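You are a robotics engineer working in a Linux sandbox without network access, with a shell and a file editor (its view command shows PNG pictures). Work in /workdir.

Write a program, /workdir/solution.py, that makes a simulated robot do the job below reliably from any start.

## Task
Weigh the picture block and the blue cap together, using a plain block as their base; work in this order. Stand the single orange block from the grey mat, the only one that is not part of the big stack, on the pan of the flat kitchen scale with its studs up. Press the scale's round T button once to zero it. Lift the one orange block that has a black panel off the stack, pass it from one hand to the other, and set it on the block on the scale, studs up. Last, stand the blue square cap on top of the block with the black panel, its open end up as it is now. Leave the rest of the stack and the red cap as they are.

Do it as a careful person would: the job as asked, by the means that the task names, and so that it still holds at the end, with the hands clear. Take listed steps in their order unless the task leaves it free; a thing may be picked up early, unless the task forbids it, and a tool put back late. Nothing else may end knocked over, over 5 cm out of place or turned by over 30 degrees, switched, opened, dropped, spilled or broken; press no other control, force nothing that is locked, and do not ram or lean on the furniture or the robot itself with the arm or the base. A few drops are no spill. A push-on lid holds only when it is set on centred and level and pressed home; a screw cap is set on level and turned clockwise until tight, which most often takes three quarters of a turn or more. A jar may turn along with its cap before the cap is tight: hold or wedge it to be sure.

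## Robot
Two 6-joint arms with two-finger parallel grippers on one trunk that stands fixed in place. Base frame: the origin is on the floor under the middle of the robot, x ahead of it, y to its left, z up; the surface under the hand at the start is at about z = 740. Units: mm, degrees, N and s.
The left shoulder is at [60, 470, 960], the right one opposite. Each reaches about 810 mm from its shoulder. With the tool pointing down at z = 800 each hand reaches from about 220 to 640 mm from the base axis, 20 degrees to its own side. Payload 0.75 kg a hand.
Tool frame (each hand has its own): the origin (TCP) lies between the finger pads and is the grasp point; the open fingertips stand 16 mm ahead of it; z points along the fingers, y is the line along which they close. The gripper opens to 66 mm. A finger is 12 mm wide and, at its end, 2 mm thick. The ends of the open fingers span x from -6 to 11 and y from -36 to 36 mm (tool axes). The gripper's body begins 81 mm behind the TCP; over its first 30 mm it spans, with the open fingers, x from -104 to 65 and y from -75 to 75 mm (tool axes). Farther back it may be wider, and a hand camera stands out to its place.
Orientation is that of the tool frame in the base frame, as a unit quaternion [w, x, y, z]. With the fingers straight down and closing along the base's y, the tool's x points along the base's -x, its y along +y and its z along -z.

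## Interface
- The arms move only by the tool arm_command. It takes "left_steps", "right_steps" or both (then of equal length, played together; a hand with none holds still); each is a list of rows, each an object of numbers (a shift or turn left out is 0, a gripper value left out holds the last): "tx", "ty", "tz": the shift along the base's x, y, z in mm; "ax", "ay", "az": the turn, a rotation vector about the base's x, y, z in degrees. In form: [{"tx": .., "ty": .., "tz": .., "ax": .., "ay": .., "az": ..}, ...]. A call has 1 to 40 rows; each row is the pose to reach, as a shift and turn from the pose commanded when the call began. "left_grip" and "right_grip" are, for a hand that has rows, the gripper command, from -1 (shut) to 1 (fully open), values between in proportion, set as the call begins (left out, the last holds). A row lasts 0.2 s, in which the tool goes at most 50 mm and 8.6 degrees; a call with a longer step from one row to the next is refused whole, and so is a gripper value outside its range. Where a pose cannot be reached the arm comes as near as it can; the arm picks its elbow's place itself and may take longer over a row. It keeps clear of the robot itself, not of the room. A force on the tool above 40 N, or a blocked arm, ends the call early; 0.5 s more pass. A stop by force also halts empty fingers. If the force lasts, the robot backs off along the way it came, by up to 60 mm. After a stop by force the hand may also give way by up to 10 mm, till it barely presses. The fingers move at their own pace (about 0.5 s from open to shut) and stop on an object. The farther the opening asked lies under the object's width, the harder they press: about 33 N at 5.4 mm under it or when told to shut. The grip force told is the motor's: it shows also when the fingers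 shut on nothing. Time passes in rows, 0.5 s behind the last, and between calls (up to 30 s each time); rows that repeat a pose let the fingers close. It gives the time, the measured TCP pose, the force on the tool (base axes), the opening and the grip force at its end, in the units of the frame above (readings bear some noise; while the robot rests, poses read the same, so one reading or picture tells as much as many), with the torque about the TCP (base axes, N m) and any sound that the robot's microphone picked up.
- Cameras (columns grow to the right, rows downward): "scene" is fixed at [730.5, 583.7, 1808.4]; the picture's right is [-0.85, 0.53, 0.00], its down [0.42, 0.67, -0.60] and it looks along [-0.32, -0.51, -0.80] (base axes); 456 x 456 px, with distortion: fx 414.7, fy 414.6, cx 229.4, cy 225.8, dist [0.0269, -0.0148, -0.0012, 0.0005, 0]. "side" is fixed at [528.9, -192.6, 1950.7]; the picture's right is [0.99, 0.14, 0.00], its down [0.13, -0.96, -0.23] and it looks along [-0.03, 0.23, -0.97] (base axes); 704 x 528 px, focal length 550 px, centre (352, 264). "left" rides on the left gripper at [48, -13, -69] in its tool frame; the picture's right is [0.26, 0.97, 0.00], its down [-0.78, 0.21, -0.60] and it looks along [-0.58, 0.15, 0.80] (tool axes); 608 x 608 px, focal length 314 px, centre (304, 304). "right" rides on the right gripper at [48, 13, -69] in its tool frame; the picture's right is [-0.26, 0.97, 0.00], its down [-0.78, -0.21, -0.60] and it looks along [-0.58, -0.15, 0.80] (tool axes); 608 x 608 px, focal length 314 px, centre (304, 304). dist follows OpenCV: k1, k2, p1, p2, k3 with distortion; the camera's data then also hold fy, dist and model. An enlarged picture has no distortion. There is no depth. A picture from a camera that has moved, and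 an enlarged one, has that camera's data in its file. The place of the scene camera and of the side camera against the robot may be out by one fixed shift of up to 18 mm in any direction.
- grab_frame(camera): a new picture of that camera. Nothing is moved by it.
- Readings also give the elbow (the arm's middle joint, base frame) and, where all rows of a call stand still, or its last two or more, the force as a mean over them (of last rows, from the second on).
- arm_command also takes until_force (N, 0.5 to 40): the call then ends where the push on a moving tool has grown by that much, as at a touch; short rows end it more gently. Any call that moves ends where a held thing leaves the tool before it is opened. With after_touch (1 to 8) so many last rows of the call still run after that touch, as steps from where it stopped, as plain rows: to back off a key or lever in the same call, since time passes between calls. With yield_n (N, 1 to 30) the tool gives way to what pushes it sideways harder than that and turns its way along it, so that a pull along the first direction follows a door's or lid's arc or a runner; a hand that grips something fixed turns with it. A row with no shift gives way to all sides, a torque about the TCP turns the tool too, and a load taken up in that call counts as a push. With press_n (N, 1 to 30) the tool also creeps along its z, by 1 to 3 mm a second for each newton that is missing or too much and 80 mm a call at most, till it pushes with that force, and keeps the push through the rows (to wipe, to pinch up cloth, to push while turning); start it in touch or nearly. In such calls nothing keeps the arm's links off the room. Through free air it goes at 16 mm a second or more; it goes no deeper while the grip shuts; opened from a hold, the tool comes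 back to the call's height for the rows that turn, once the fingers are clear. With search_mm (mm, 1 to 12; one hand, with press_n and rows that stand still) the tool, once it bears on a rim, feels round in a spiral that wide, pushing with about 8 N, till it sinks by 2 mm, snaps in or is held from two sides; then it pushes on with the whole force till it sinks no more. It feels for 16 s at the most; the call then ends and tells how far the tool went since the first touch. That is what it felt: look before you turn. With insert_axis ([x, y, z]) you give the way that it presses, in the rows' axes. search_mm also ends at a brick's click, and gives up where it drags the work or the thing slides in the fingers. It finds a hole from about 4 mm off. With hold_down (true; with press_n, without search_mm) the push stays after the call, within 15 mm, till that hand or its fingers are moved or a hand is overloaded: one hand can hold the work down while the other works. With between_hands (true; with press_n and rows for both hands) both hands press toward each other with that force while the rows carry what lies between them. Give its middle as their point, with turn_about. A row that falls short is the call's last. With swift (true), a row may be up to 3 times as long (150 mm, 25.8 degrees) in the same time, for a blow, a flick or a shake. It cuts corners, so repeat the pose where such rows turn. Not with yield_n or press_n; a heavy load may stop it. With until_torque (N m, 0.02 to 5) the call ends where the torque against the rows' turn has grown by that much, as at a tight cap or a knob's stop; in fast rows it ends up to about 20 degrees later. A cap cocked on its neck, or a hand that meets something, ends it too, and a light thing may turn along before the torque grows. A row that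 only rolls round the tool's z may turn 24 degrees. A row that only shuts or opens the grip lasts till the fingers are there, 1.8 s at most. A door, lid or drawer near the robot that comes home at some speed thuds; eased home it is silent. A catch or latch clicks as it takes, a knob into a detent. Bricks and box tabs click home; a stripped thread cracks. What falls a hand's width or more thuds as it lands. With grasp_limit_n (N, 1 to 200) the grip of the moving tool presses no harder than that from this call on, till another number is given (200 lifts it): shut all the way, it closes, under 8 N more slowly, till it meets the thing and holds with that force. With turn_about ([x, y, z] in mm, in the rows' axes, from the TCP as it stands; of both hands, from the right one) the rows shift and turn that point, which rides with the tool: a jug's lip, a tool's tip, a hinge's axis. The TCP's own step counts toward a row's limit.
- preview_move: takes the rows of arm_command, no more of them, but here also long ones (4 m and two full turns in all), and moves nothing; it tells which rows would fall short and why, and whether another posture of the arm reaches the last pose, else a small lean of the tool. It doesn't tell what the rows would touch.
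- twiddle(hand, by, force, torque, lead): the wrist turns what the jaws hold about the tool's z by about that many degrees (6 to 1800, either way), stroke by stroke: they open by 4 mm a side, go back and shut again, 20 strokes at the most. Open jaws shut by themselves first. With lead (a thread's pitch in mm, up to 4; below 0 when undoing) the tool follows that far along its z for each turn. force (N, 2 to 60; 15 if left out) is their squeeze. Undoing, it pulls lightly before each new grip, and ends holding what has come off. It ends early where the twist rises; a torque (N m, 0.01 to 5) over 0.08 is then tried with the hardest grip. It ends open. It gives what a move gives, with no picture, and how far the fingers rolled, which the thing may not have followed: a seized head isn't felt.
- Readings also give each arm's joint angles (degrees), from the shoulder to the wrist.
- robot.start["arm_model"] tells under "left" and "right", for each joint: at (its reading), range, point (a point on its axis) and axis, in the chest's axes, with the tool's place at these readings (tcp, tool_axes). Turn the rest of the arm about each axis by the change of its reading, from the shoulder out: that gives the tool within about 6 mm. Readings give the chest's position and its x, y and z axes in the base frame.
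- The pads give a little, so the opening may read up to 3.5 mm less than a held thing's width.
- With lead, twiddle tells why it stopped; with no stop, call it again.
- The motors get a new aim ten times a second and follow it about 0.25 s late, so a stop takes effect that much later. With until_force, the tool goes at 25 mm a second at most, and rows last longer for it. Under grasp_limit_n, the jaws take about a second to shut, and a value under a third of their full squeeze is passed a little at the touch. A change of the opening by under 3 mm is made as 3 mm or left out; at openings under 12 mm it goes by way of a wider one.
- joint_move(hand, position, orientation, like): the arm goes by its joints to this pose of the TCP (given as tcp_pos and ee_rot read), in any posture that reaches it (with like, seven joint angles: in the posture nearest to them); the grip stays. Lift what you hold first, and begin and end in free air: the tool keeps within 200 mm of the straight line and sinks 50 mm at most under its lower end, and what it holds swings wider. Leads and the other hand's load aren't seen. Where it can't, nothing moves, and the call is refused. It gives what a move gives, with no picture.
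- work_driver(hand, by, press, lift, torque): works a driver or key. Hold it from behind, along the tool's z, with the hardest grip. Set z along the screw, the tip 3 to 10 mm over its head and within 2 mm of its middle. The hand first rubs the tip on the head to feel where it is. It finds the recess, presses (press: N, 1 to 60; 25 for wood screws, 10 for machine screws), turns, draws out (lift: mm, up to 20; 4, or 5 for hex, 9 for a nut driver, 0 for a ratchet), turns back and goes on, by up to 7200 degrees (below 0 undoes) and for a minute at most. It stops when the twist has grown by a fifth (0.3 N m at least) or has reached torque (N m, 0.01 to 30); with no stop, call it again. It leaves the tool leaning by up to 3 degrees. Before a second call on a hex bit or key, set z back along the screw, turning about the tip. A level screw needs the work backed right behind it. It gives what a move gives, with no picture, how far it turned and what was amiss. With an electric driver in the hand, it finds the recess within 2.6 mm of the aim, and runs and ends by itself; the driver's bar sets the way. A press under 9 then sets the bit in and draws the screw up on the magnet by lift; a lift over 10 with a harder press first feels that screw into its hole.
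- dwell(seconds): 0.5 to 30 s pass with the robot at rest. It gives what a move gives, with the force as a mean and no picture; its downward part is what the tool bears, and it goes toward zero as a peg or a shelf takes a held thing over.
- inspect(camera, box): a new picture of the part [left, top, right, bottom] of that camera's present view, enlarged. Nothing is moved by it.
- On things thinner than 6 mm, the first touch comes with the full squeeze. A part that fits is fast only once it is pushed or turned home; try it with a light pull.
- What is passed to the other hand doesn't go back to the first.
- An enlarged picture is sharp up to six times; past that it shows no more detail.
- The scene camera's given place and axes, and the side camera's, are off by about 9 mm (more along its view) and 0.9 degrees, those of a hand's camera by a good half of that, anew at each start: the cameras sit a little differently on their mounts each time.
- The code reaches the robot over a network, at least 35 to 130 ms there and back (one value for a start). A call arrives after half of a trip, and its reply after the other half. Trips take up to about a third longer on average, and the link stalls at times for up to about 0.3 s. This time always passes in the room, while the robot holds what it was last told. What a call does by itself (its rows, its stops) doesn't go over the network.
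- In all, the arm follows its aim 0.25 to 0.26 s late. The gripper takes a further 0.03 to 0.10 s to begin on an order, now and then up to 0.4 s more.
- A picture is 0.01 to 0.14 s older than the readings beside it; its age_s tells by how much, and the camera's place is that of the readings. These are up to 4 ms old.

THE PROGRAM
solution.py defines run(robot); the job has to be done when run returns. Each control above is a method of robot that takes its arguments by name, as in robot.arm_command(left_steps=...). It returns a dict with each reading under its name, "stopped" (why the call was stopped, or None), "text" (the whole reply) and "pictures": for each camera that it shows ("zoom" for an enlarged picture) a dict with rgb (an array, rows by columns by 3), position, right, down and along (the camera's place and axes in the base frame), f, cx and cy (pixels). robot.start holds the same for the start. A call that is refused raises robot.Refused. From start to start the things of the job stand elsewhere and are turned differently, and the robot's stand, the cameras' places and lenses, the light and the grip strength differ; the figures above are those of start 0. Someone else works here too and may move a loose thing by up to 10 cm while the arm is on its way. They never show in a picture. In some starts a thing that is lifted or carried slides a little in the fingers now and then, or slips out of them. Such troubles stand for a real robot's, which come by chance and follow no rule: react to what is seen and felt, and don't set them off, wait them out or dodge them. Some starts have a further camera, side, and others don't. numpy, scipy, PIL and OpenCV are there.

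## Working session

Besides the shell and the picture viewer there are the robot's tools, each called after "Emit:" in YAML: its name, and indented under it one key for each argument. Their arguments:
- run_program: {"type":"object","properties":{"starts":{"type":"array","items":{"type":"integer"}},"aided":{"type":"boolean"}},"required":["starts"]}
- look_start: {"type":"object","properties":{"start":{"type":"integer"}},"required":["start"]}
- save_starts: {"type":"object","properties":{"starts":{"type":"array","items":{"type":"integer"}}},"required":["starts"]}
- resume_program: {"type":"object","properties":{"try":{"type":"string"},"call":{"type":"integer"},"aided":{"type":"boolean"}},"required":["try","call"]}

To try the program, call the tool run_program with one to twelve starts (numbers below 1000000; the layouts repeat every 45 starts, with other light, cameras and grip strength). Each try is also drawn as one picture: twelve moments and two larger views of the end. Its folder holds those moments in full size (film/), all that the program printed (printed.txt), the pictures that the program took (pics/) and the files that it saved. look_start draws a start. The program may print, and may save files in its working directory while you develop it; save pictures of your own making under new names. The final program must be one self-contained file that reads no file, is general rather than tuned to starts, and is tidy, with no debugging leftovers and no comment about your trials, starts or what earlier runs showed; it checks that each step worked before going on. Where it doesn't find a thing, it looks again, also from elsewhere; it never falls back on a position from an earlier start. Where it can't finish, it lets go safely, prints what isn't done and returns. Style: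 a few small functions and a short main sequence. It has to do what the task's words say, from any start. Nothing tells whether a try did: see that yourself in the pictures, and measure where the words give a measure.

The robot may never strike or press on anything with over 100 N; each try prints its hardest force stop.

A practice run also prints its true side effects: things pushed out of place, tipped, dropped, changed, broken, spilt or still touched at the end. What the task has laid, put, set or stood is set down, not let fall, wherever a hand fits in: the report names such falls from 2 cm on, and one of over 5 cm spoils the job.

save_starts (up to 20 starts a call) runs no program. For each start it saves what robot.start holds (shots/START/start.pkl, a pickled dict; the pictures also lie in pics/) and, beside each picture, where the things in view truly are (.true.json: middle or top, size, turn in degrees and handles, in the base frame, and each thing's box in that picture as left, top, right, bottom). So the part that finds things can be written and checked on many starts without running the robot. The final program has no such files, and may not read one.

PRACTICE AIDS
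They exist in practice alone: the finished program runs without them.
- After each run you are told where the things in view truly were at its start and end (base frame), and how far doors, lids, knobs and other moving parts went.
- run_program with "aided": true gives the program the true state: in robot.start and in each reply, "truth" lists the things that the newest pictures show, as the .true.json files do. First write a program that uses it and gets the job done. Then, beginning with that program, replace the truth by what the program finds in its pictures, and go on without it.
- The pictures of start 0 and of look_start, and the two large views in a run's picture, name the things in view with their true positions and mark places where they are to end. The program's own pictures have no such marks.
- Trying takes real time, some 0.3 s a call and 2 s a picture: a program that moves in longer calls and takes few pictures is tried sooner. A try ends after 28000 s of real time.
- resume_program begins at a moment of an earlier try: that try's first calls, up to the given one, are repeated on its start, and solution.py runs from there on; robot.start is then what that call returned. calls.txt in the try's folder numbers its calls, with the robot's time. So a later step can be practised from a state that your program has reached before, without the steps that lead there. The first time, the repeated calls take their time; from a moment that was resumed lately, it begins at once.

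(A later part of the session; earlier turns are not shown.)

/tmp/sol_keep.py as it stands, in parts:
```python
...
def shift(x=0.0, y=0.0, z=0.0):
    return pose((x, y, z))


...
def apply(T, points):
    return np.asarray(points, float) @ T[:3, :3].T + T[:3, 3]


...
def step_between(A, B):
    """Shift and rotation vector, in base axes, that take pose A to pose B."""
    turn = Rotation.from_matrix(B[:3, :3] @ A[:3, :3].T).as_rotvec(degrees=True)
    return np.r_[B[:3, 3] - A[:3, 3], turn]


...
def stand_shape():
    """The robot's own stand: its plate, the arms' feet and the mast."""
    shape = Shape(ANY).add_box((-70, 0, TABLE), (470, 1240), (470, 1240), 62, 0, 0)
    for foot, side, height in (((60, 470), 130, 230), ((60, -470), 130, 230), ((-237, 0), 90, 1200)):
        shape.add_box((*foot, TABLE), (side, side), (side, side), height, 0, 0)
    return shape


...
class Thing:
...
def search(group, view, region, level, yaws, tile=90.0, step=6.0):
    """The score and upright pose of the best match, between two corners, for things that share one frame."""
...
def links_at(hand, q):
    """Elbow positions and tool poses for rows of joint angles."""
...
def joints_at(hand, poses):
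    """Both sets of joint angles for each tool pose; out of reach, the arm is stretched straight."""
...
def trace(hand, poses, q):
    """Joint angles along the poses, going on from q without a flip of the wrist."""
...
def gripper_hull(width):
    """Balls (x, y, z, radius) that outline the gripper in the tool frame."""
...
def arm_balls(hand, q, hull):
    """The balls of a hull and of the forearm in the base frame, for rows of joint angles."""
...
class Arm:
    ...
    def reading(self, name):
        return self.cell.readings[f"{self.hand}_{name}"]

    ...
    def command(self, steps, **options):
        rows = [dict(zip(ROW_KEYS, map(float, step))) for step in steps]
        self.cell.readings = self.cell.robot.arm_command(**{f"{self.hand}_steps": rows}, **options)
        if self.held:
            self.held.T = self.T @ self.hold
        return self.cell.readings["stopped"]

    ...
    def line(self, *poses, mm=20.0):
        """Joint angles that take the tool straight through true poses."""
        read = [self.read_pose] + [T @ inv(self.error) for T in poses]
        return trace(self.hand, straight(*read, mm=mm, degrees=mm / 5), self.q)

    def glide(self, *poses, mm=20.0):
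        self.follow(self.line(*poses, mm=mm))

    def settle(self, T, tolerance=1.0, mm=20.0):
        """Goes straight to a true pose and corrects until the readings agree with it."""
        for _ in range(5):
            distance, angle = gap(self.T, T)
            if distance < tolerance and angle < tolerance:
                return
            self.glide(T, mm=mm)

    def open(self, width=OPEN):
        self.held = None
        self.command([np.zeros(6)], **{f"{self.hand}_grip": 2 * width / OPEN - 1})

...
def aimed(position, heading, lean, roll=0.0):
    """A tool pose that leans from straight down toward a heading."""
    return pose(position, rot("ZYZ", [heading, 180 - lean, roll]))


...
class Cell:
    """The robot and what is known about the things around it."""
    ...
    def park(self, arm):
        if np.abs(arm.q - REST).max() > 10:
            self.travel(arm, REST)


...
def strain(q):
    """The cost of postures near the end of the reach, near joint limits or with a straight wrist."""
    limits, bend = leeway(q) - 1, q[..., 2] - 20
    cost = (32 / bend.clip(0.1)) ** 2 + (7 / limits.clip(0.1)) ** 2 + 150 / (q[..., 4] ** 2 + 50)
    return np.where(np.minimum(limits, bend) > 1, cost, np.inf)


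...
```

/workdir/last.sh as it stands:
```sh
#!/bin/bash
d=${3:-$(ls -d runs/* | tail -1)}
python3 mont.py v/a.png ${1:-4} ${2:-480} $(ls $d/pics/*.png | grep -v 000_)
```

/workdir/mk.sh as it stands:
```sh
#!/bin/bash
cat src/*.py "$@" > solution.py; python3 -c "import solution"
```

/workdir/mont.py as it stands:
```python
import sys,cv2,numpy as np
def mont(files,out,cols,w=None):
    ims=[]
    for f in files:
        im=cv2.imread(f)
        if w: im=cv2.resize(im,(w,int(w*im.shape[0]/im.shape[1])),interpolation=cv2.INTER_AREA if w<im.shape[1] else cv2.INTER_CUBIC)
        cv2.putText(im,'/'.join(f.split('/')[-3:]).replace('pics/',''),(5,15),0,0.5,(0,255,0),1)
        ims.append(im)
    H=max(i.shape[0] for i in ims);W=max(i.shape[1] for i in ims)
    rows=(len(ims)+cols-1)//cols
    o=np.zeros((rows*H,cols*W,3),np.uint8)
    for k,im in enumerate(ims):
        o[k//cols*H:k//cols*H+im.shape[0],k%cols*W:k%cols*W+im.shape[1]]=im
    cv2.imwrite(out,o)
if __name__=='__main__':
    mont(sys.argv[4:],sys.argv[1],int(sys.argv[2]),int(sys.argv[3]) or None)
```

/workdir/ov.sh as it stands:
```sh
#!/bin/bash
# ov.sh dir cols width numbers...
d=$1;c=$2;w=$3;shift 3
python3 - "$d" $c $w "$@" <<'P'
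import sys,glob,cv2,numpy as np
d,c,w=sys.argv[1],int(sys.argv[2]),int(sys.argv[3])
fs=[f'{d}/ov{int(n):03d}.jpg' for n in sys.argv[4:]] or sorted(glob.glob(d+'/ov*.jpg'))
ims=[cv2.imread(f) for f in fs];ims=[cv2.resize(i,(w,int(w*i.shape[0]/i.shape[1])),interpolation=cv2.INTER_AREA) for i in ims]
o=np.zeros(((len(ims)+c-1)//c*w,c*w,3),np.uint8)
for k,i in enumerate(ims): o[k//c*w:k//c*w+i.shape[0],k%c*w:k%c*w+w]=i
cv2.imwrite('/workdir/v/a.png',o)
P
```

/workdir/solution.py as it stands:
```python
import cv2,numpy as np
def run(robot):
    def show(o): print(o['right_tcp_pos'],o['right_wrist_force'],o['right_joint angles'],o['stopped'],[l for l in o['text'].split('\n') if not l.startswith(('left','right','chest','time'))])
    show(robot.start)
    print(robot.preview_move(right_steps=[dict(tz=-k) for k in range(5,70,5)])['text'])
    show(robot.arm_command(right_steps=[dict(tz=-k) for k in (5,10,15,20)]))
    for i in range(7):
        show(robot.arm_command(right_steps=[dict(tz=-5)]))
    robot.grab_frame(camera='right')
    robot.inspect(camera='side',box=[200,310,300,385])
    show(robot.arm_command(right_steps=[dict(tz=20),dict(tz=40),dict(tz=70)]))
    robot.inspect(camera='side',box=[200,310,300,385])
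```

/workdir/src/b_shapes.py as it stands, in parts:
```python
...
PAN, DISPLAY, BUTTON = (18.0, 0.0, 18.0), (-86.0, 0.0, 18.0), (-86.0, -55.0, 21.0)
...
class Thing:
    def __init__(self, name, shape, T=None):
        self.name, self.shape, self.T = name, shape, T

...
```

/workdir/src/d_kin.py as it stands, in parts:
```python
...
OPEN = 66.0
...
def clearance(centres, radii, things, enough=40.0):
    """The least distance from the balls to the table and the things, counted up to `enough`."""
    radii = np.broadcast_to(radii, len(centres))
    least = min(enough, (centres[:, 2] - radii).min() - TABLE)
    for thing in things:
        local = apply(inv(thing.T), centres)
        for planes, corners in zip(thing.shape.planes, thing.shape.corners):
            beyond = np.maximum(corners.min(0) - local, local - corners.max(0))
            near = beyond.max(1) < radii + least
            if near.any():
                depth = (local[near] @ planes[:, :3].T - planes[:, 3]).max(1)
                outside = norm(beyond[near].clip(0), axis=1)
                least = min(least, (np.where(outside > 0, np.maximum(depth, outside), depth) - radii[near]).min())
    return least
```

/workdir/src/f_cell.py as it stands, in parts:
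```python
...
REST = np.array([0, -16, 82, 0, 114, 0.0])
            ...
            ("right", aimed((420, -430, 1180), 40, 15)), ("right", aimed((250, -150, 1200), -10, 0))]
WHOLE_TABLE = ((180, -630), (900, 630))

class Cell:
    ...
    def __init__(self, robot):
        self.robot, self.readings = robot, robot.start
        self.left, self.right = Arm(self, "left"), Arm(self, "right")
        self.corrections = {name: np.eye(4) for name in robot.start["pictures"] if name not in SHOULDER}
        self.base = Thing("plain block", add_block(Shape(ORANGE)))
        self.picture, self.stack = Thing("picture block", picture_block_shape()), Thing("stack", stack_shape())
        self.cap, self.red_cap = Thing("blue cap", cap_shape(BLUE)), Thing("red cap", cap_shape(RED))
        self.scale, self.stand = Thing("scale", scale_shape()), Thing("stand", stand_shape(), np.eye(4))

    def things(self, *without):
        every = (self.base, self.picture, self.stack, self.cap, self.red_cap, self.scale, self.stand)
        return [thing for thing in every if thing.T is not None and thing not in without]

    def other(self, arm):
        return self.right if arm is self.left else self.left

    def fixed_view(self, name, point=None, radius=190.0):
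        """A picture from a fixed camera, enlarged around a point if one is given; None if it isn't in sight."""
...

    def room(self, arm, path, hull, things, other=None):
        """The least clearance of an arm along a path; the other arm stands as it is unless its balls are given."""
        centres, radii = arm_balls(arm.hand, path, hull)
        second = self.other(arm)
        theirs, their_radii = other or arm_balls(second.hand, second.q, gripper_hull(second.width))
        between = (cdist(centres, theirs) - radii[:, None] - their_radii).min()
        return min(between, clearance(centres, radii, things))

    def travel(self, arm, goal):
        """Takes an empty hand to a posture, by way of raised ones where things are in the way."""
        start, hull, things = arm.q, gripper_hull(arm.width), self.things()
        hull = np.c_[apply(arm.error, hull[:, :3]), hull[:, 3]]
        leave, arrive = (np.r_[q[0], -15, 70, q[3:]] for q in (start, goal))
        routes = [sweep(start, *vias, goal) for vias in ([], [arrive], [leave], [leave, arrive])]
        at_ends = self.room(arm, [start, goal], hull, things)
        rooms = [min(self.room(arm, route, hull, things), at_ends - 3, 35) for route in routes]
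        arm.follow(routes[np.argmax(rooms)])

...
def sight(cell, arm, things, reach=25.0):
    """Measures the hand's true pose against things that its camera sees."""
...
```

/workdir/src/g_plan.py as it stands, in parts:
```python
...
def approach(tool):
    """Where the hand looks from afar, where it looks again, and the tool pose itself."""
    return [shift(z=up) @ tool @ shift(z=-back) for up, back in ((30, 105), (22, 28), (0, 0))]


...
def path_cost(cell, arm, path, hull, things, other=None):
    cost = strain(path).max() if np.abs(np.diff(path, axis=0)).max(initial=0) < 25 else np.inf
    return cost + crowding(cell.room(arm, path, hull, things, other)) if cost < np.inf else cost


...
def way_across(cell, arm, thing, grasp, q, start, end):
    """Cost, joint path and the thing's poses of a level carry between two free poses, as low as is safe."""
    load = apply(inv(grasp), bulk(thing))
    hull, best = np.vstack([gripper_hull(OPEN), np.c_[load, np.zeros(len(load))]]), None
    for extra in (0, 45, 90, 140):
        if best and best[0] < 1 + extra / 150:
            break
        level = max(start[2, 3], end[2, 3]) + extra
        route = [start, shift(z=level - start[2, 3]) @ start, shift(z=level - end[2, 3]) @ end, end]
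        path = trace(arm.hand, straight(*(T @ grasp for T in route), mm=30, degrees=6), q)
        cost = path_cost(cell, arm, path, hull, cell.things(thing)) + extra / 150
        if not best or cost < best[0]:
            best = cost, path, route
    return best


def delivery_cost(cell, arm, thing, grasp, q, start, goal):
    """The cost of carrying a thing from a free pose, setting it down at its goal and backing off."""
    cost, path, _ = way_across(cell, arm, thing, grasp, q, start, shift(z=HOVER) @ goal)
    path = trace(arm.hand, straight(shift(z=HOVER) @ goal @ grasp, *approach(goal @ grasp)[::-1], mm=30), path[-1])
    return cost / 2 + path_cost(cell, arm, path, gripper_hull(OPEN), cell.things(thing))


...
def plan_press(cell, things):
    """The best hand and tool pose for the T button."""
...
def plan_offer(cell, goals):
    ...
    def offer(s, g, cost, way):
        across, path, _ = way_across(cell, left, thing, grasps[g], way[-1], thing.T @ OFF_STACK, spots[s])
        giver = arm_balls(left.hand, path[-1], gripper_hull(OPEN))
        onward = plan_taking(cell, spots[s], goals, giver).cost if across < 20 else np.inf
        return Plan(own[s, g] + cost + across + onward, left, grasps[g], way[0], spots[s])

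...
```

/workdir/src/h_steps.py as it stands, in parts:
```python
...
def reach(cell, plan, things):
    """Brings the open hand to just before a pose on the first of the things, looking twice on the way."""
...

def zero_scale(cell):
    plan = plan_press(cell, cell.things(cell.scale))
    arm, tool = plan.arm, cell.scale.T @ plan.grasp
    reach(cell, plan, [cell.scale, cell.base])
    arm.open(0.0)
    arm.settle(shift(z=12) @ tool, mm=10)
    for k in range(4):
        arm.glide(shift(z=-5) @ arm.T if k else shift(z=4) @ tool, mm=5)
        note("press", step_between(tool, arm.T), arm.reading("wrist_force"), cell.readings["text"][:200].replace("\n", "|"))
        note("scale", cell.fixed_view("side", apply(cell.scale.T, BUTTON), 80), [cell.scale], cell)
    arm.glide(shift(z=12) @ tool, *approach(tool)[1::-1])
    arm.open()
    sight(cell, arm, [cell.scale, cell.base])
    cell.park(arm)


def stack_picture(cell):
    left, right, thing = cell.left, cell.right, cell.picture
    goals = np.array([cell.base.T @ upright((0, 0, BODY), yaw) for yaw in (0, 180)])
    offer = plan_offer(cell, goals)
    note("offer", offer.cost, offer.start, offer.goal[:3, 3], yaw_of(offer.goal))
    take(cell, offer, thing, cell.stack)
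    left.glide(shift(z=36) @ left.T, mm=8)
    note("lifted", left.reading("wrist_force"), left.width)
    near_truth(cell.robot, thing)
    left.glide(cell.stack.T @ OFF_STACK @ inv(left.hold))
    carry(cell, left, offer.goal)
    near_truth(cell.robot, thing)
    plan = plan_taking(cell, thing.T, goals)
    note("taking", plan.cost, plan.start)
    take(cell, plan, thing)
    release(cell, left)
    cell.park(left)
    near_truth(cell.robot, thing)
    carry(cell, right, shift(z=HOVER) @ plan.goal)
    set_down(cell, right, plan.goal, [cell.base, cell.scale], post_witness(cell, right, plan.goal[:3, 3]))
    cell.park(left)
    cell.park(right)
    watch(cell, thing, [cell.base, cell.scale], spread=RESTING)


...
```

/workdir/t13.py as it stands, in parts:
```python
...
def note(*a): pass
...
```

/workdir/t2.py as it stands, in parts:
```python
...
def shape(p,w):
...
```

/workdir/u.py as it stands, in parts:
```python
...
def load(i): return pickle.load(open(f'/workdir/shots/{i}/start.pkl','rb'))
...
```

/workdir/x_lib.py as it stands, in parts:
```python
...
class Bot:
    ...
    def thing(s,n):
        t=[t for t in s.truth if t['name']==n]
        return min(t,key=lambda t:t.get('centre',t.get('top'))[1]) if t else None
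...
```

Emit:
resume_program:
  try: "012_start3"
  call: 82
  aided: true

```text
start 3: the program ran to its end; ended at 109 s after 13 calls; force stops 0; side effects: none; picture: runs/014_start3/film.png
truly, at the start (base frame, mm): block middle [567.0, -220.0, 803.0], turned -62.0 degrees; scale pan top [348.0, -55.0, 758.0], turned -90.0 degrees; scale tare button middle [244.0, -110.0, 759.0], slid to -0.0 (shut 0.0, open 2.0); star block middle [694.0, 233.0, 962.0], turned -93.0 degrees; cap marker middle [256.0, -275.0, 787.0], turned -75.0 degrees; block middle [702.0, 439.0, 962.0], turned -93.0 degrees
truly, at the end (base frame, mm): block middle [350.0, -57.0, 821.0], turned 10.0 degrees; scale tare button middle [244.0, -110.0, 759.0], slid to -0.0 (shut 0.0, open 2.0); star block middle [694.0, 233.0, 962.0], turned -93.0 degrees; cap marker middle [256.0, -275.0, 787.0], turned -75.0 degrees; scale middle [330.0, -55.0, 749.0], turned -90.0 degrees; cap marker middle [340.0, 165.0, 787.0], turned -90.0 degrees
truly, parts that move: scale tare button slides from 0 (shut) to 2 (open) mm: -0 at the start, -0 to -0 on the way, -0 at the end
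[245.0, -111.0, 794.4] [5.0, 14.1, -9.4] [70.6, 25.8, 0.0, 110.9, -23.8, 42.9, 2.1] None []
right hand would fall short: row 5, 6, 7, 8, 9, 10, 11, 12, 13 (row 5: the arm would meet the robot's body; short by 3.0 mm and 0.0 degrees; no clear posture reaches the last pose from here; it does with the tool turned by [-19.0, 23.0, -6.0] degrees about the base axes)
[246.4, -106.8, 790.4] [-0.1, 1.3, 5.6] [70.6, 26.3, 0.0, 111.1, -24.8, 40.8, 3.6] None []
[246.4, -106.5, 787.6] [0.7, 2.0, 5.5] [70.6, 26.7, 0.0, 111.2, -25.0, 40.4, 3.9] None []
[246.4, -106.7, 787.4] [0.3, 1.6, 5.9] [70.6, 26.7, 0.0, 111.2, -25.0, 40.4, 3.9] None []
[246.3, -106.8, 787.2] [0.4, 0.7, 5.0] [70.5, 26.7, 0.0, 111.2, -25.0, 40.4, 3.9] None []
[246.3, -107.0, 787.1] [0.2, 0.5, 5.3] [70.5, 26.7, 0.0, 111.2, -25.1, 40.3, 3.9] None []
[246.2, -107.3, 787.1] [-0.2, 0.3, 5.0] [70.5, 26.7, 0.0, 111.3, -25.1, 40.3, 3.9] None []
[246.1, -107.4, 786.9] [-0.4, 1.5, 5.6] [70.5, 26.7, 0.0, 111.3, -25.1, 40.3, 3.9] None []
[246.1, -107.5, 786.8] [-0.3, 0.0, 5.0] [70.5, 26.7, 0.0, 111.3, -25.1, 40.3, 3.9] None []
[244.2, -114.0, 840.0] [-0.1, -2.0, -9.3] [70.5, 19.8, 0.0, 109.5, -20.9, 50.4, -2.1] None []
```

```bash
cd /workdir && ./last.sh 3 500
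```

```text
(no output)
```

View /workdir/v/a.png

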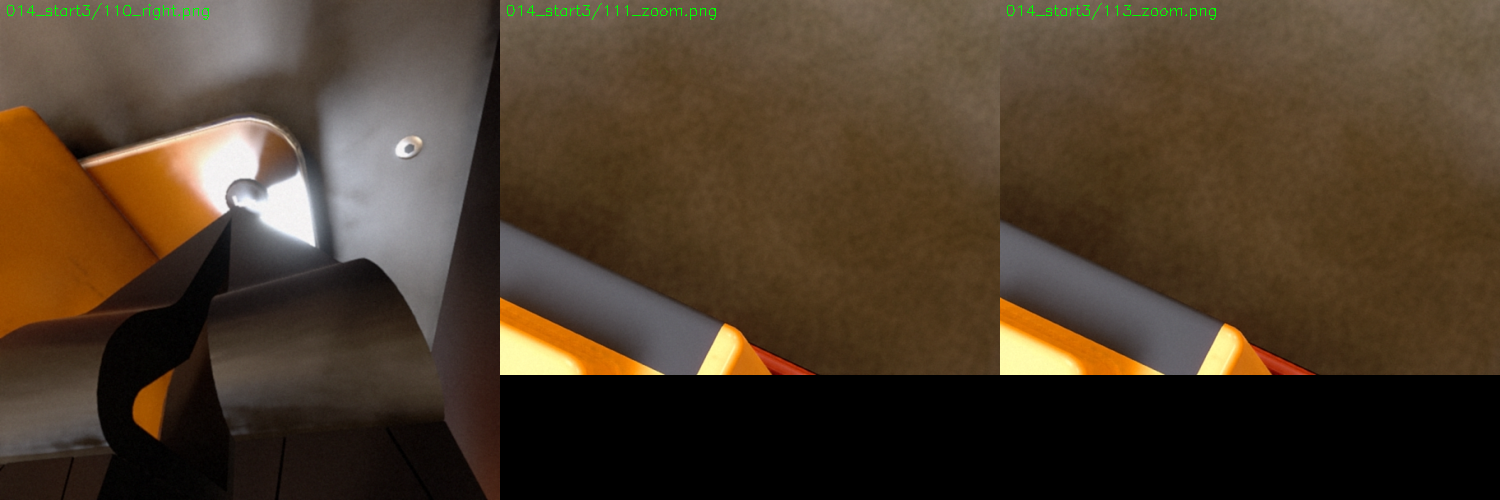

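```bash
cd /workdir && cat > x6.py <<'E'
import re,pickle
def run(robot):
    cell=Cell(robot);CELL[0]=cell
    cell.park(cell.left);cell.park(cell.right)
    out=[];rng=np.random.default_rng(0)
    while len(out)<260:
        arm=(cell.left,cell.right)[len(out)%2]
        p=np.array([rng.uniform(170,260),rng.uniform(-150,250)*(1 if arm is cell.left else -1),700]);a=(rng.uniform(-120,120),rng.choice([0,15,30,45,60]),rng.choice([0,90,180,270]))
        T=aimed(p,*a);line=[shift(z=z)@T for z in np.arange(200,20,-6)]
        q=joints_at(arm.hand,line[0])[0];q=q[strain(q).argmin()]
        path=trace(arm.hand,line,q)
        if strain(path).max()>3: continue
        go=links_at(arm.hand,np.linspace(arm.q,q,9))[1][1:-1]
        rows=[dict(zip(ROW_KEYS,map(float,step_between(arm.read_pose,P)))) for P in list(go)+line]
        try: t=robot.preview_move(**{arm.hand+'_steps':rows})['text']
        except robot.Refused as e: t=str(e)
        out.append((arm.hand,p,a,path,t))
    pickle.dump(out,open('prev.pkl','wb'))
E
./mk.sh x_dev.py x6.py
```

```text
(no output)
```

Emit:
run_program:
  starts: [3]
  aided: true

```text
start 3: the program ran to its end; ended at 18 s after 261 calls; force stops 0; side effects: none; picture: runs/015_start3/film.png
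truly, at the start (base frame, mm): block middle [567.0, -220.0, 803.0], turned -62.0 degrees; scale pan top [348.0, -55.0, 758.0], turned -90.0 degrees; scale tare button middle [244.0, -110.0, 759.0], slid to -0.0 (shut 0.0, open 2.0); star block middle [694.0, 233.0, 962.0], turned -93.0 degrees; cap marker middle [256.0, -275.0, 787.0], turned -75.0 degrees; block middle [702.0, 439.0, 962.0], turned -93.0 degrees
truly, at the end (base frame, mm): block middle [567.0, -220.0, 803.0], turned -62.0 degrees; scale pan top [348.0, -55.0, 758.0], turned -90.0 degrees; scale tare button middle [244.0, -110.0, 759.0], slid to -0.0 (shut 0.0, open 2.0); star block middle [694.0, 233.0, 962.0], turned -93.0 degrees; cap marker middle [256.0, -275.0, 787.0], turned -75.0 degrees; block middle [702.0, 439.0, 962.0], turned -93.0 degrees
truly, parts that move: scale tare button slides from 0 (shut) to 2 (open) mm: -0 at the start, -0 to -0 on the way, -0 at the end
```

```bash
cd /workdir && cat > t16.py <<'E'
from dev import *
import re
out=pickle.load(open(glob.glob('runs/015*/prev.pkl')[0],'rb'))
st=Thing('s',stand_shape(),np.eye(4))
from collections import Counter
C=Counter();R=[]
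for hand,p,a,path,t in out:
    m=re.search(r'\(row (\d+): ([^;]*);',t)
    C[m.group(2) if m else t[:50]]+=1
    def cl(q):
        c,r=arm_balls(hand,q,gripper_hull(OPEN));c=c+[0,0,0]
        lo,hi=st.shape.corners[0].min(0),st.shape.corners[0].max(0)
        d=norm(np.maximum(lo-c,c-hi).clip(0),axis=1)-r;return d.min(),d.argmin()
    if m and 'body' in m.group(2) and int(m.group(1))>8:
        k=int(m.group(1))-8;R.append((*cl(path[k]),hand,links_at(hand,path[k])[1][0,:3,3].round(),np.round(a)))
    elif not m: R.append((*cl(path[-1]),'free',links_at(hand,path[-1])[1][0,:3,3].round(),np.round(a)))
print(C)
B=sorted([r for r in R if r[2]!='free'],key=lambda r:-r[0])
for r in B[:12]+B[12::12]: print('%.0f'%r[0],*r[1:])
print(sorted(round(r[0]) for r in R if r[2]=='free'))
E
python3 t16.py
```

```text
Counter({"the arm would meet the robot's body": 184, "the arm can't take that pose from this posture": 34, 'joint 6 at its end (1 is at the shoulder)': 30, 'every row is in reach': 11, 'joint 4 at its end (1 is at the shoulder)': 1})
32 26 left [244.  84. 858.] [-6. 60. 90.]
31 18 left [249.  52. 840.] [-29.  45.  90.]
31 31 right [255.  99. 768.] [88. 30.  0.]
31 6 left [177.  -9. 870.] [ 5. 60. 90.]
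31 11 right [213. -21. 816.] [-18.  15. 180.]
31 23 right [ 248. -131.  798.] [-49.  15. 270.]
31 19 right [238.  11. 816.] [ 20.  15. 270.]
31 19 right [ 238. -188.  810.] [-87.  30. 180.]
30 7 left [212.  72. 846.] [-27.   0. 270.]
30 7 right [212.  15. 852.] [-38.  30. 270.]
30 22 left [220. 159. 864.] [51. 60. 90.]
30 22 right [ 234. -210.  804.] [-38.  15.   0.]
30 0 left [171. 159. 846.] [115.  30. 180.]
29 14 left [202.  81. 858.] [ 7. 45. 90.]
28 10 left [189.  -8. 864.] [-67.  60.  90.]
28 11 right [222. -64. 828.] [ 41.  15. 270.]
27 22 right [ 240. -205.  792.] [32.  0. 90.]
26 7 right [ 216. -166.  840.] [-98.   0. 180.]
26 6 right [ 211. -169.  840.] [-65.  45.   0.]
25 6 right [198. -74. 840.] [71.  0. 90.]
24 3 right [ 183. -132.  840.] [ 77.   0. 270.]
23 3 right [ 205. -247.  840.] [102.   0.   0.]
22 42 right [ 248. -104.  744.] [-1.  0.  0.]
21 7 right [203.  18. 840.] [106.  15.   0.]
20 45 right [254.  22. 750.] [ 82.  30. 270.]
17 30 left [245. -46. 774.] [-83.  30.   0.]
14 45 right [249.  39. 756.] [-22.  15. 180.]
[5, 18, 20, 21, 21, 21, 23, 25, 29, 30, 31]
```

```bash
cd /workdir && python3 - <<'E'
import re
s=open('src/f_cell.py').read()
a=s.index('    def room(');b=s.index('    def travel(')
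s=s[:a]+'''    def room(self, arm, path, hull, things, other=None):
        """The least clearance of an arm along a path; the other arm stands as it is unless its posture is given."""
        centres, radii = arm_balls(arm.hand, path, hull)
        second = self.other(arm)
        theirs, their_radii = arm_balls(second.hand, second.q if other is None else other, gripper_hull(OPEN))
        between = (cdist(centres, theirs) - radii[:, None] - their_radii).min()
        return min(between - KEEP_CLEAR / 2, clearance(centres, radii, things))

'''+s[b:]
s=s.replace('Thing("stand", stand_shape(), np.eye(4))','Thing("stand", stand_shape(), np.eye(4), KEEP_CLEAR)')
s=s.replace('WHOLE_TABLE = ','KEEP_CLEAR = 30.0\nWHOLE_TABLE = ')
open('src/f_cell.py','w').write(s)
s=open('src/b_shapes.py').read()
s=s.replace("""T=None):
        self.name, self.shape, self.T = name, shape, T""","""T=None, margin=0.0):
        self.name, self.shape, self.T, self.margin = name, shape, T, margin""")
open('src/b_shapes.py','w').write(s)
s=open('src/d_kin.py').read()
s=s.replace("local = apply(inv(thing.T), centres)\n","local, sizes = apply(inv(thing.T), centres), radii + thing.margin\n").replace("< radii + least","< sizes + least").replace("- radii[near]","- sizes[near]")
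open('src/d_kin.py','w').write(s)
s=open('src/g_plan.py').read()
s=s.replace("path_cost(cell, arm, path, hull, cell.things(thing)) + extra","path_cost(cell, arm, path, hull, cell.things(thing), REST) + extra")
s=s.replace("path_cost(cell, arm, path, gripper_hull(OPEN), cell.things(thing))","path_cost(cell, arm, path, gripper_hull(OPEN), cell.things(thing), REST)")
s=s.replace("        giver = arm_balls(left.hand, path[-1], gripper_hull(OPEN))\n","").replace("goals, giver).cost if","goals, path[-1]).cost if")
open('src/g_plan.py','w').write(s)
s=open('src/h_steps.py').read()
a=s.index('def zero_scale');b=s.index('def stack_picture')
s=s[:a]+'''def zero_scale(cell):
    plan = plan_press(cell, cell.things(cell.scale))
    arm, tool = plan.arm, cell.scale.T @ plan.grasp
    note("plan", plan.cost, plan.start)
    reach(cell, plan, [cell.scale])
    arm.open(0.0)
    arm.settle(shift(z=16) @ tool, mm=10)
    arm.glide(shift(z=8) @ tool, mm=5)
    for k in range(5):
        note("press", step_between(tool, arm.T), arm.reading("wrist_force"), [l for l in cell.readings["text"].split("\\n") if not l.startswith(("left", "right", "chest", "time"))])
        note("scale", cell.fixed_view("side", apply(cell.scale.T, BUTTON), 80), [cell.scale], cell)
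        arm.glide(shift(z=-4) @ arm.T, mm=5)
    arm.command([(0, 0, 10, 0, 0, 0), (0, 0, 20, 0, 0, 0)])
    note("up", step_between(tool, arm.T), arm.reading("wrist_force"), [l for l in cell.readings["text"].split("\\n") if not l.startswith(("left", "right", "chest", "time"))])
    arm.glide(*approach(tool)[1::-1])
    arm.open()
    sight(cell, arm, [cell.scale])
    cell.park(arm)


'''+s[b:]
open('src/h_steps.py','w').write(s)
E
./mk.sh x_dev.py; (OMP_NUM_THREADS=1 python3 t13.py 0 8 > /tmp/a.txt &  OMP_NUM_THREADS=1 python3 t13.py 10 18 > /tmp/b.txt; wait); cat /tmp/a.txt /tmp/b.txt | cut -c1-160
```

```text
 0 base 3.5 r a70u [10  0] 99 (0s) | press 1.0 r a15d | pass 7.1 l a70u [ 470 -110  940] -29 2.4 r s45d (3s) | cap 3.3 r s30u (1s)
 1 base 6.5 r s30u via [ 325. -160.] 59 2.6 l s45u [ 0 15] 89 (3s) | press 5.0 l a15 | pass 9.8 l a70u [470 -30 860] -75 3.5 r a70u (0s) | cap 3.8 l a30u (1s)
 2 base 3.7 r s45d [0 0] 119 (0s) | press 1.2 l a15 | pass 7.5 l a70u [ 470 -110  790] -29 4.0 r s45d (1s) | cap 8.0 r s0 via (6s)
 3 base 2.0 r s15u [0 0] 100 (0s) | press 5.2 r a15 | pass 7.0 l a70u [ 540 -110  860] -29 2.5 r s45d (3s) | cap 3.6 r s30d (3s)
 4 base 1.2 r s15u [0 0] 89 (0s) | press 5.4 r a15 | pass 7.0 l a70u [470  50 860] -29 3.1 r s45d (2s) | cap 2.0 r s30u (3s)
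 5 base 2.5 r s45u [0 0] 100 (0s) | press 1.0 l s15 | pass 8.4 l a70u [ 470 -110  860] -15 3.4 r s45d (2s) | cap 11.4 r a45u (8s)
 6 base 2.0 r s15d [0 0] 89 (0s) | press 8.6 r s15 | pass 7.0 l a70u [470  50 860] -29 3.1 r s45d (2s) | cap 6.8 r a30d (4s)
 7 base 5.6 r a70u [  0 -15] 89 (0s) | press 1.1 l s15 | pass 9.0 l a70d [ 470 -110  790] -75 3.3 r a70u (1s) | cap 2.8 l s30d (1s)
10 base 2.8 r s45u [0 0] 109 (0s) | press 2.2 l a15 | pass 9.0 l a70u [540  50 790] -75 3.2 r s60u (2s) | cap 81.4 r s0 via (6s)
11 base 3.6 r a70u [0 0] 89 (0s) | press 5.0 l a15 | pass 9.7 l a70u [470 -30 860] -75 3.5 r a70u (0s) | cap 6.6 r a0 via (7s)
12 base 4.5 r s45d [0 0] 109 (0s) | press NONE | pass 7.1 l a70u [ 470 -110  860] -29 2.3 r s30d (1s) | cap 3.8 r s45u (2s)
13 base 7.0 r a70d [10  0] 89 (4s) | press 0.9 l s15 | pass 9.6 l a70d [ 470 -110  860] -75 3.5 r a70u (1s) | cap 7.0 r s0 via (8s)
14 base 1.4 r s0 [0 0] 89 (0s) | press 5.2 r a15 | pass 7.1 l a70u [ 540 -110  860] -29 2.6 r s45d (3s) | cap NONE (18s)
15 base 1.3 r s15u [0 0] 100 (0s) | press 1.0 r s15 | pass 7.0 l a70u [ 470 -110  940] -29 2.4 r s45d (3s) | cap 3.1 r a30d (1s)
16 base 3.3 r s60u [0 0] 119 (0s) | press 1.2 l a15 | pass 8.6 l a70u [470 -30 790] -29 5.1 r s60d (0s) | cap 5.8 l a30u (2s)
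17 base 1.3 r s15u [0 0] 100 (0s) | press 5.2 r a15 | pass 7.7 l a70u [ 540 -110  860] -29 2.6 r s45d (2s) | cap 3.1 r s30d (2s)
```

Emit:
run_program:
  starts: [3]
  aided: true

```text
start 3: the program ran to its end; ended at 254 s after 185 calls; force stops 0; side effects: none; picture: runs/016_start3/film.png
truly, at the start (base frame, mm): block middle [567.0, -220.0, 803.0], turned -62.0 degrees; scale pan top [348.0, -55.0, 758.0], turned -90.0 degrees; scale tare button middle [244.0, -110.0, 759.0], slid to -0.0 (shut 0.0, open 2.0); star block middle [694.0, 233.0, 962.0], turned -93.0 degrees; cap marker middle [256.0, -275.0, 787.0], turned -75.0 degrees; block middle [702.0, 439.0, 962.0], turned -93.0 degrees
truly, at the end (base frame, mm): block middle [350.0, -55.0, 821.0], turned 10.0 degrees; scale tare button middle [244.0, -110.0, 759.0], slid to -0.0 (shut 0.0, open 2.0); star block middle [352.0, -54.0, 923.0], turned -170.0 degrees; cap marker middle [353.0, -54.0, 1034.0], turned -139.0 degrees
truly, parts that move: scale tare button slides from 0 (shut) to 2 (open) mm: -0 at the start, -0 to 2 on the way, -0 at the end
```

```bash
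cd /workdir && d=$(ls -d runs/* | tail -1); sed -n '/STEP zero/,$p' $d/log.txt | cut -c1-220
```

```text
 76.2 STEP zero_scale
 76.2 plan 5.13 [ 63.2   0.8 120.8  -1.2  43.4  94. ]
 84.1 sight #13 scale 0.79 96 [-2.3 -4.1  2.1  2.6  1.   3.1]
 86.5 sight #14 scale 0.84 96 [-0.7  1.8 -0.6 -1.  -0.1 -0. ]
 95.5 press [-0.4  0.4  9.6  0.3 -0.3  0.9] (0.60 2.80 5.90) ()
 95.5 scale #15 scale
 96.3 press [-1.  -0.8  4.7 -0.1  0.   0.3] (-0.70 -0.60 6.10) ()
 96.3 scale #16 scale
 97.2 press [-0.9 -0.9  0.9 -0.1  0.   0.3] (-1.30 -1.40 6.10) ()
 97.2 scale #17 scale
 98.0 press [-0.7 -0.2 -2.5  0.1 -0.2  0.4] (-0.30 1.90 6.80) ()
 98.0 scale #18 scale
 98.8 press [-0.4 -0.1 -4.2  0.2 -0.1  0.4] (-1.30 -0.50 12.80) (heard: click)
 98.8 scale #19 scale
100.6 up [-2.7 -5.  -3.3 -1.1  0.6  0.2] (4.60 6.40 -8.60) ()
103.9 sight #20 scale 0.85 104 [-0.1 -3.4  0.1  1.   0.   0.5]
111.4 STEP stack_picture
111.4 offer 7.05 [-38.5   4.  107.3  85.5  33.6  81.5] [ 540. -110.  860.] -30.00
121.2 sight #21 picture block 0.98 111 [-5.6 -8.9 -0.3  3.4 -1.  -1.9]
123.5 sight #22 picture block 0.94 79 [-3.5 -1.9 -1.1  0.4 -0.3 -0.1]
126.2 before grip [ 0.3  1.1 -0.5 -0.4  0.1 -0.4]
127.7 gripped 51.70 33.50 [ 0.8  0.9 -0.3 -0.4 -0.2 -0.3]
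129.3 lifted (0.90 0.20 -9.60) 51.70
129.3 truth picture block (695.00 235.00 989.00) -92.00 tilt 1 | est [688.9 231.8 989.7] -2.03 0.89
135.6 truth picture block (544.00 -109.00 918.00) -120.00 tilt 0 | est [ 536.2 -110.2  921.2] -30.50 0.23
135.6 taking 2.81 [ 19.2  13.8  78.   33.6  55.7 -51.5]
140.4 sight #23 picture block 0.88 127 [ 1.4 -4.3 12.  -0.4 -2.9  2.6]
143.7 sight #24 picture block 0.96 86 [-4.8  1.4  2.7 -1.6 -0.6 -1.1]
146.1 before grip [ 0.3 -0.5 -0.3 -0.1 -0.  -0.2]
147.5 gripped 51.70 32.90 [ 0.4  0.8 -0.6  0.1 -0.2 -0.2]
158.3 truth picture block (545.00 -107.00 911.00) -120.00 tilt 1 | est [ 536.2 -110.2  921.2] -30.50 0.23
162.3 witness 1.24 [ -8.6  12.6 133.8 -88.6  72.8 -34.9]
169.0 watch #27 picture block ((0.90 250) (0.83 258) (0.81 234)) [-12.8   5.2 -14.2   2.5   3.1   2.8] 2.49
169.0 truth picture block (343.00 -56.00 959.00) -168.00 tilt 3 | est [337.8 -57.6 959.6] -77.59 2.49
173.8 watch #30 picture block ((0.91 246) (0.83 251) (0.85 271)) [-0.8 -1.1 -0.1 -0.3  0.4  0. ] 0.58
173.8 truth picture block (351.00 -55.00 958.00) -170.00 tilt 1 | est [345.7 -56.9 958.2] -80.08 0.58
178.3 watch #33 picture block ((0.90 253) (0.83 253) (0.88 279)) [ 0.1 -0.4  0.2 -0.1 -0.1 -0.2] 0.20
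178.3 truth picture block (353.00 -56.00 960.00) -171.00 tilt 1 | est [347.6 -57.5 960.2] -80.79 0.20
180.7 engaged [-1.5 -3.1 18.4 -0.6  0.5  0.1] (-3.70 -6.70 -1.50)
182.1 down [ 1.3  1.   1.2  0.1 -0.6  0.4] (0.00 1.00 7.70)
182.1 watch #36 picture block ((0.80 260) (0.80 227) (0.86 274)) [-0.1  0.1 -1.3  0.4  0.1 -0.4] 0.75
182.1 truth picture block (352.00 -54.00 924.00) -170.00 tilt 0 | est [347.  -55.3 923.7] -80.03 0.75
198.8 watch #38 picture block ((0.92 209) (0.75 145) (0.98 194)) [-0.7 -0.2 -0.5 -0.  -0.   0.3] 0.03
198.8 STEP stand_cap
198.8 plan 5.32 right [  13.3   -9.1  127.3   33.    66.7 -106.4] [346.8 -54.8 986.9] False
211.7 sight #39 blue cap 0.99 68 [ 0.6  3.2  0.7  1.5 -3.4  1.5]
213.3 sight #40 blue cap 1.00 61 [-2.5 -5.  -0.9  0.7 -1.3 -0.4]
218.9 before grip [-0.   0.2 -1.4 -0.1  0.2 -0.6]
220.1 gripped 7.00 33.10 [ 0.6 -0.3 -1.4  0.1  0.1 -0.8]
228.3 witness 1.24 [ -8.4  -5.8 125.4 -80.8  75.5 -62.6]
234.3 watch #43 blue cap ((0.75 226) (0.87 237) (0.85 246) (0.88 259)) [-12.4   8.2   5.5   4.6   1.5   2.1] 2.78
234.3 truth blue cap (346.00 -46.00 1075.00) -137.00 tilt 3 | est [ 340.4  -48.2 1075. ] -47.31 2.78
235.8 watch #46 blue cap ((0.72 219) (0.89 237) (0.79 229) (0.89 263)) [-0.6 -1.  -0.5  0.2  0.1  0.1] 0.28
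235.8 truth blue cap (353.00 -54.00 1070.00) -139.00 tilt 1 | est [ 346.   -55.7 1069.8] -49.71 0.28
237.4 engaged [ 0.8  0.3 18.2 -0.1 -0.1 -0.1] (10.40 12.80 7.20)
238.7 down [ 0.3 -0.8 -0.6  0.2 -0.2  0.1] (11.40 16.60 6.70)
238.7 watch #49 blue cap ((0.67 214) (0.82 194) (0.78 225) (0.89 268)) [ 0.4  0.   0.1 -0.1  0.  -0.3] 0.21
238.7 truth blue cap (353.00 -53.00 1034.00) -139.00 tilt 1 | est [ 347.3  -55.7 1033.4] -49.93 0.21
253.4 watch #51 blue cap ((0.78 193) (0.83 139) (0.68 132) (0.98 184)) [ 0.1  0.4  0.4  0.  -0.   0.2] 0.01
253.4 truth blue cap (353.00 -54.00 1034.00) -139.00 tilt 0 | est [ 347.5  -55.2 1034.3] -49.75 0.01
```

View /workdir/runs/016_start3/film.png

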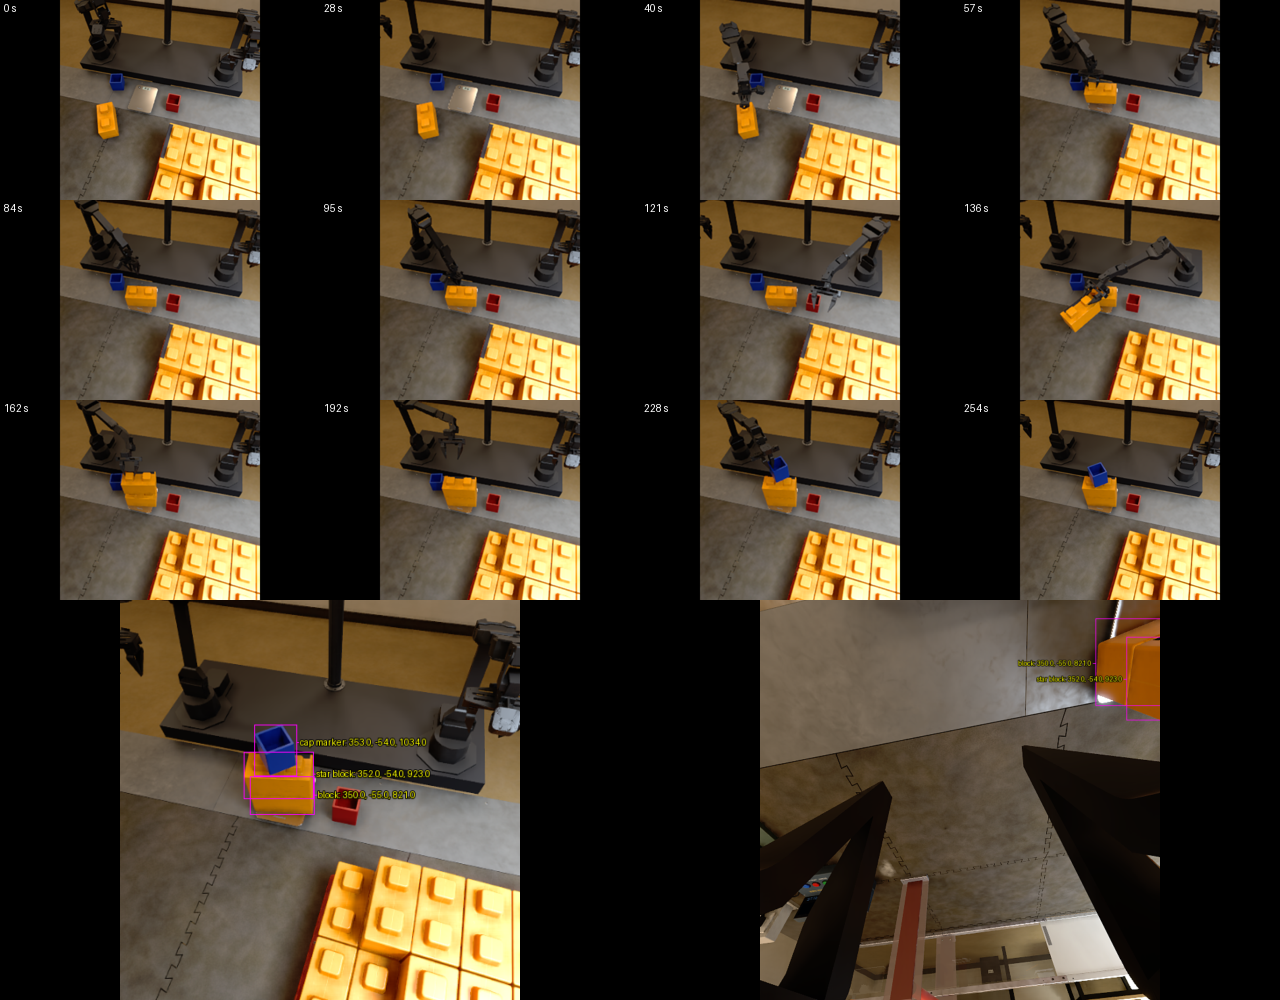

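```bash
cd /workdir && ./ov.sh runs/016_start3 4 360 14 18 19 20 23 24 27 33 40 43 46 51
```

```text
(no output)
```

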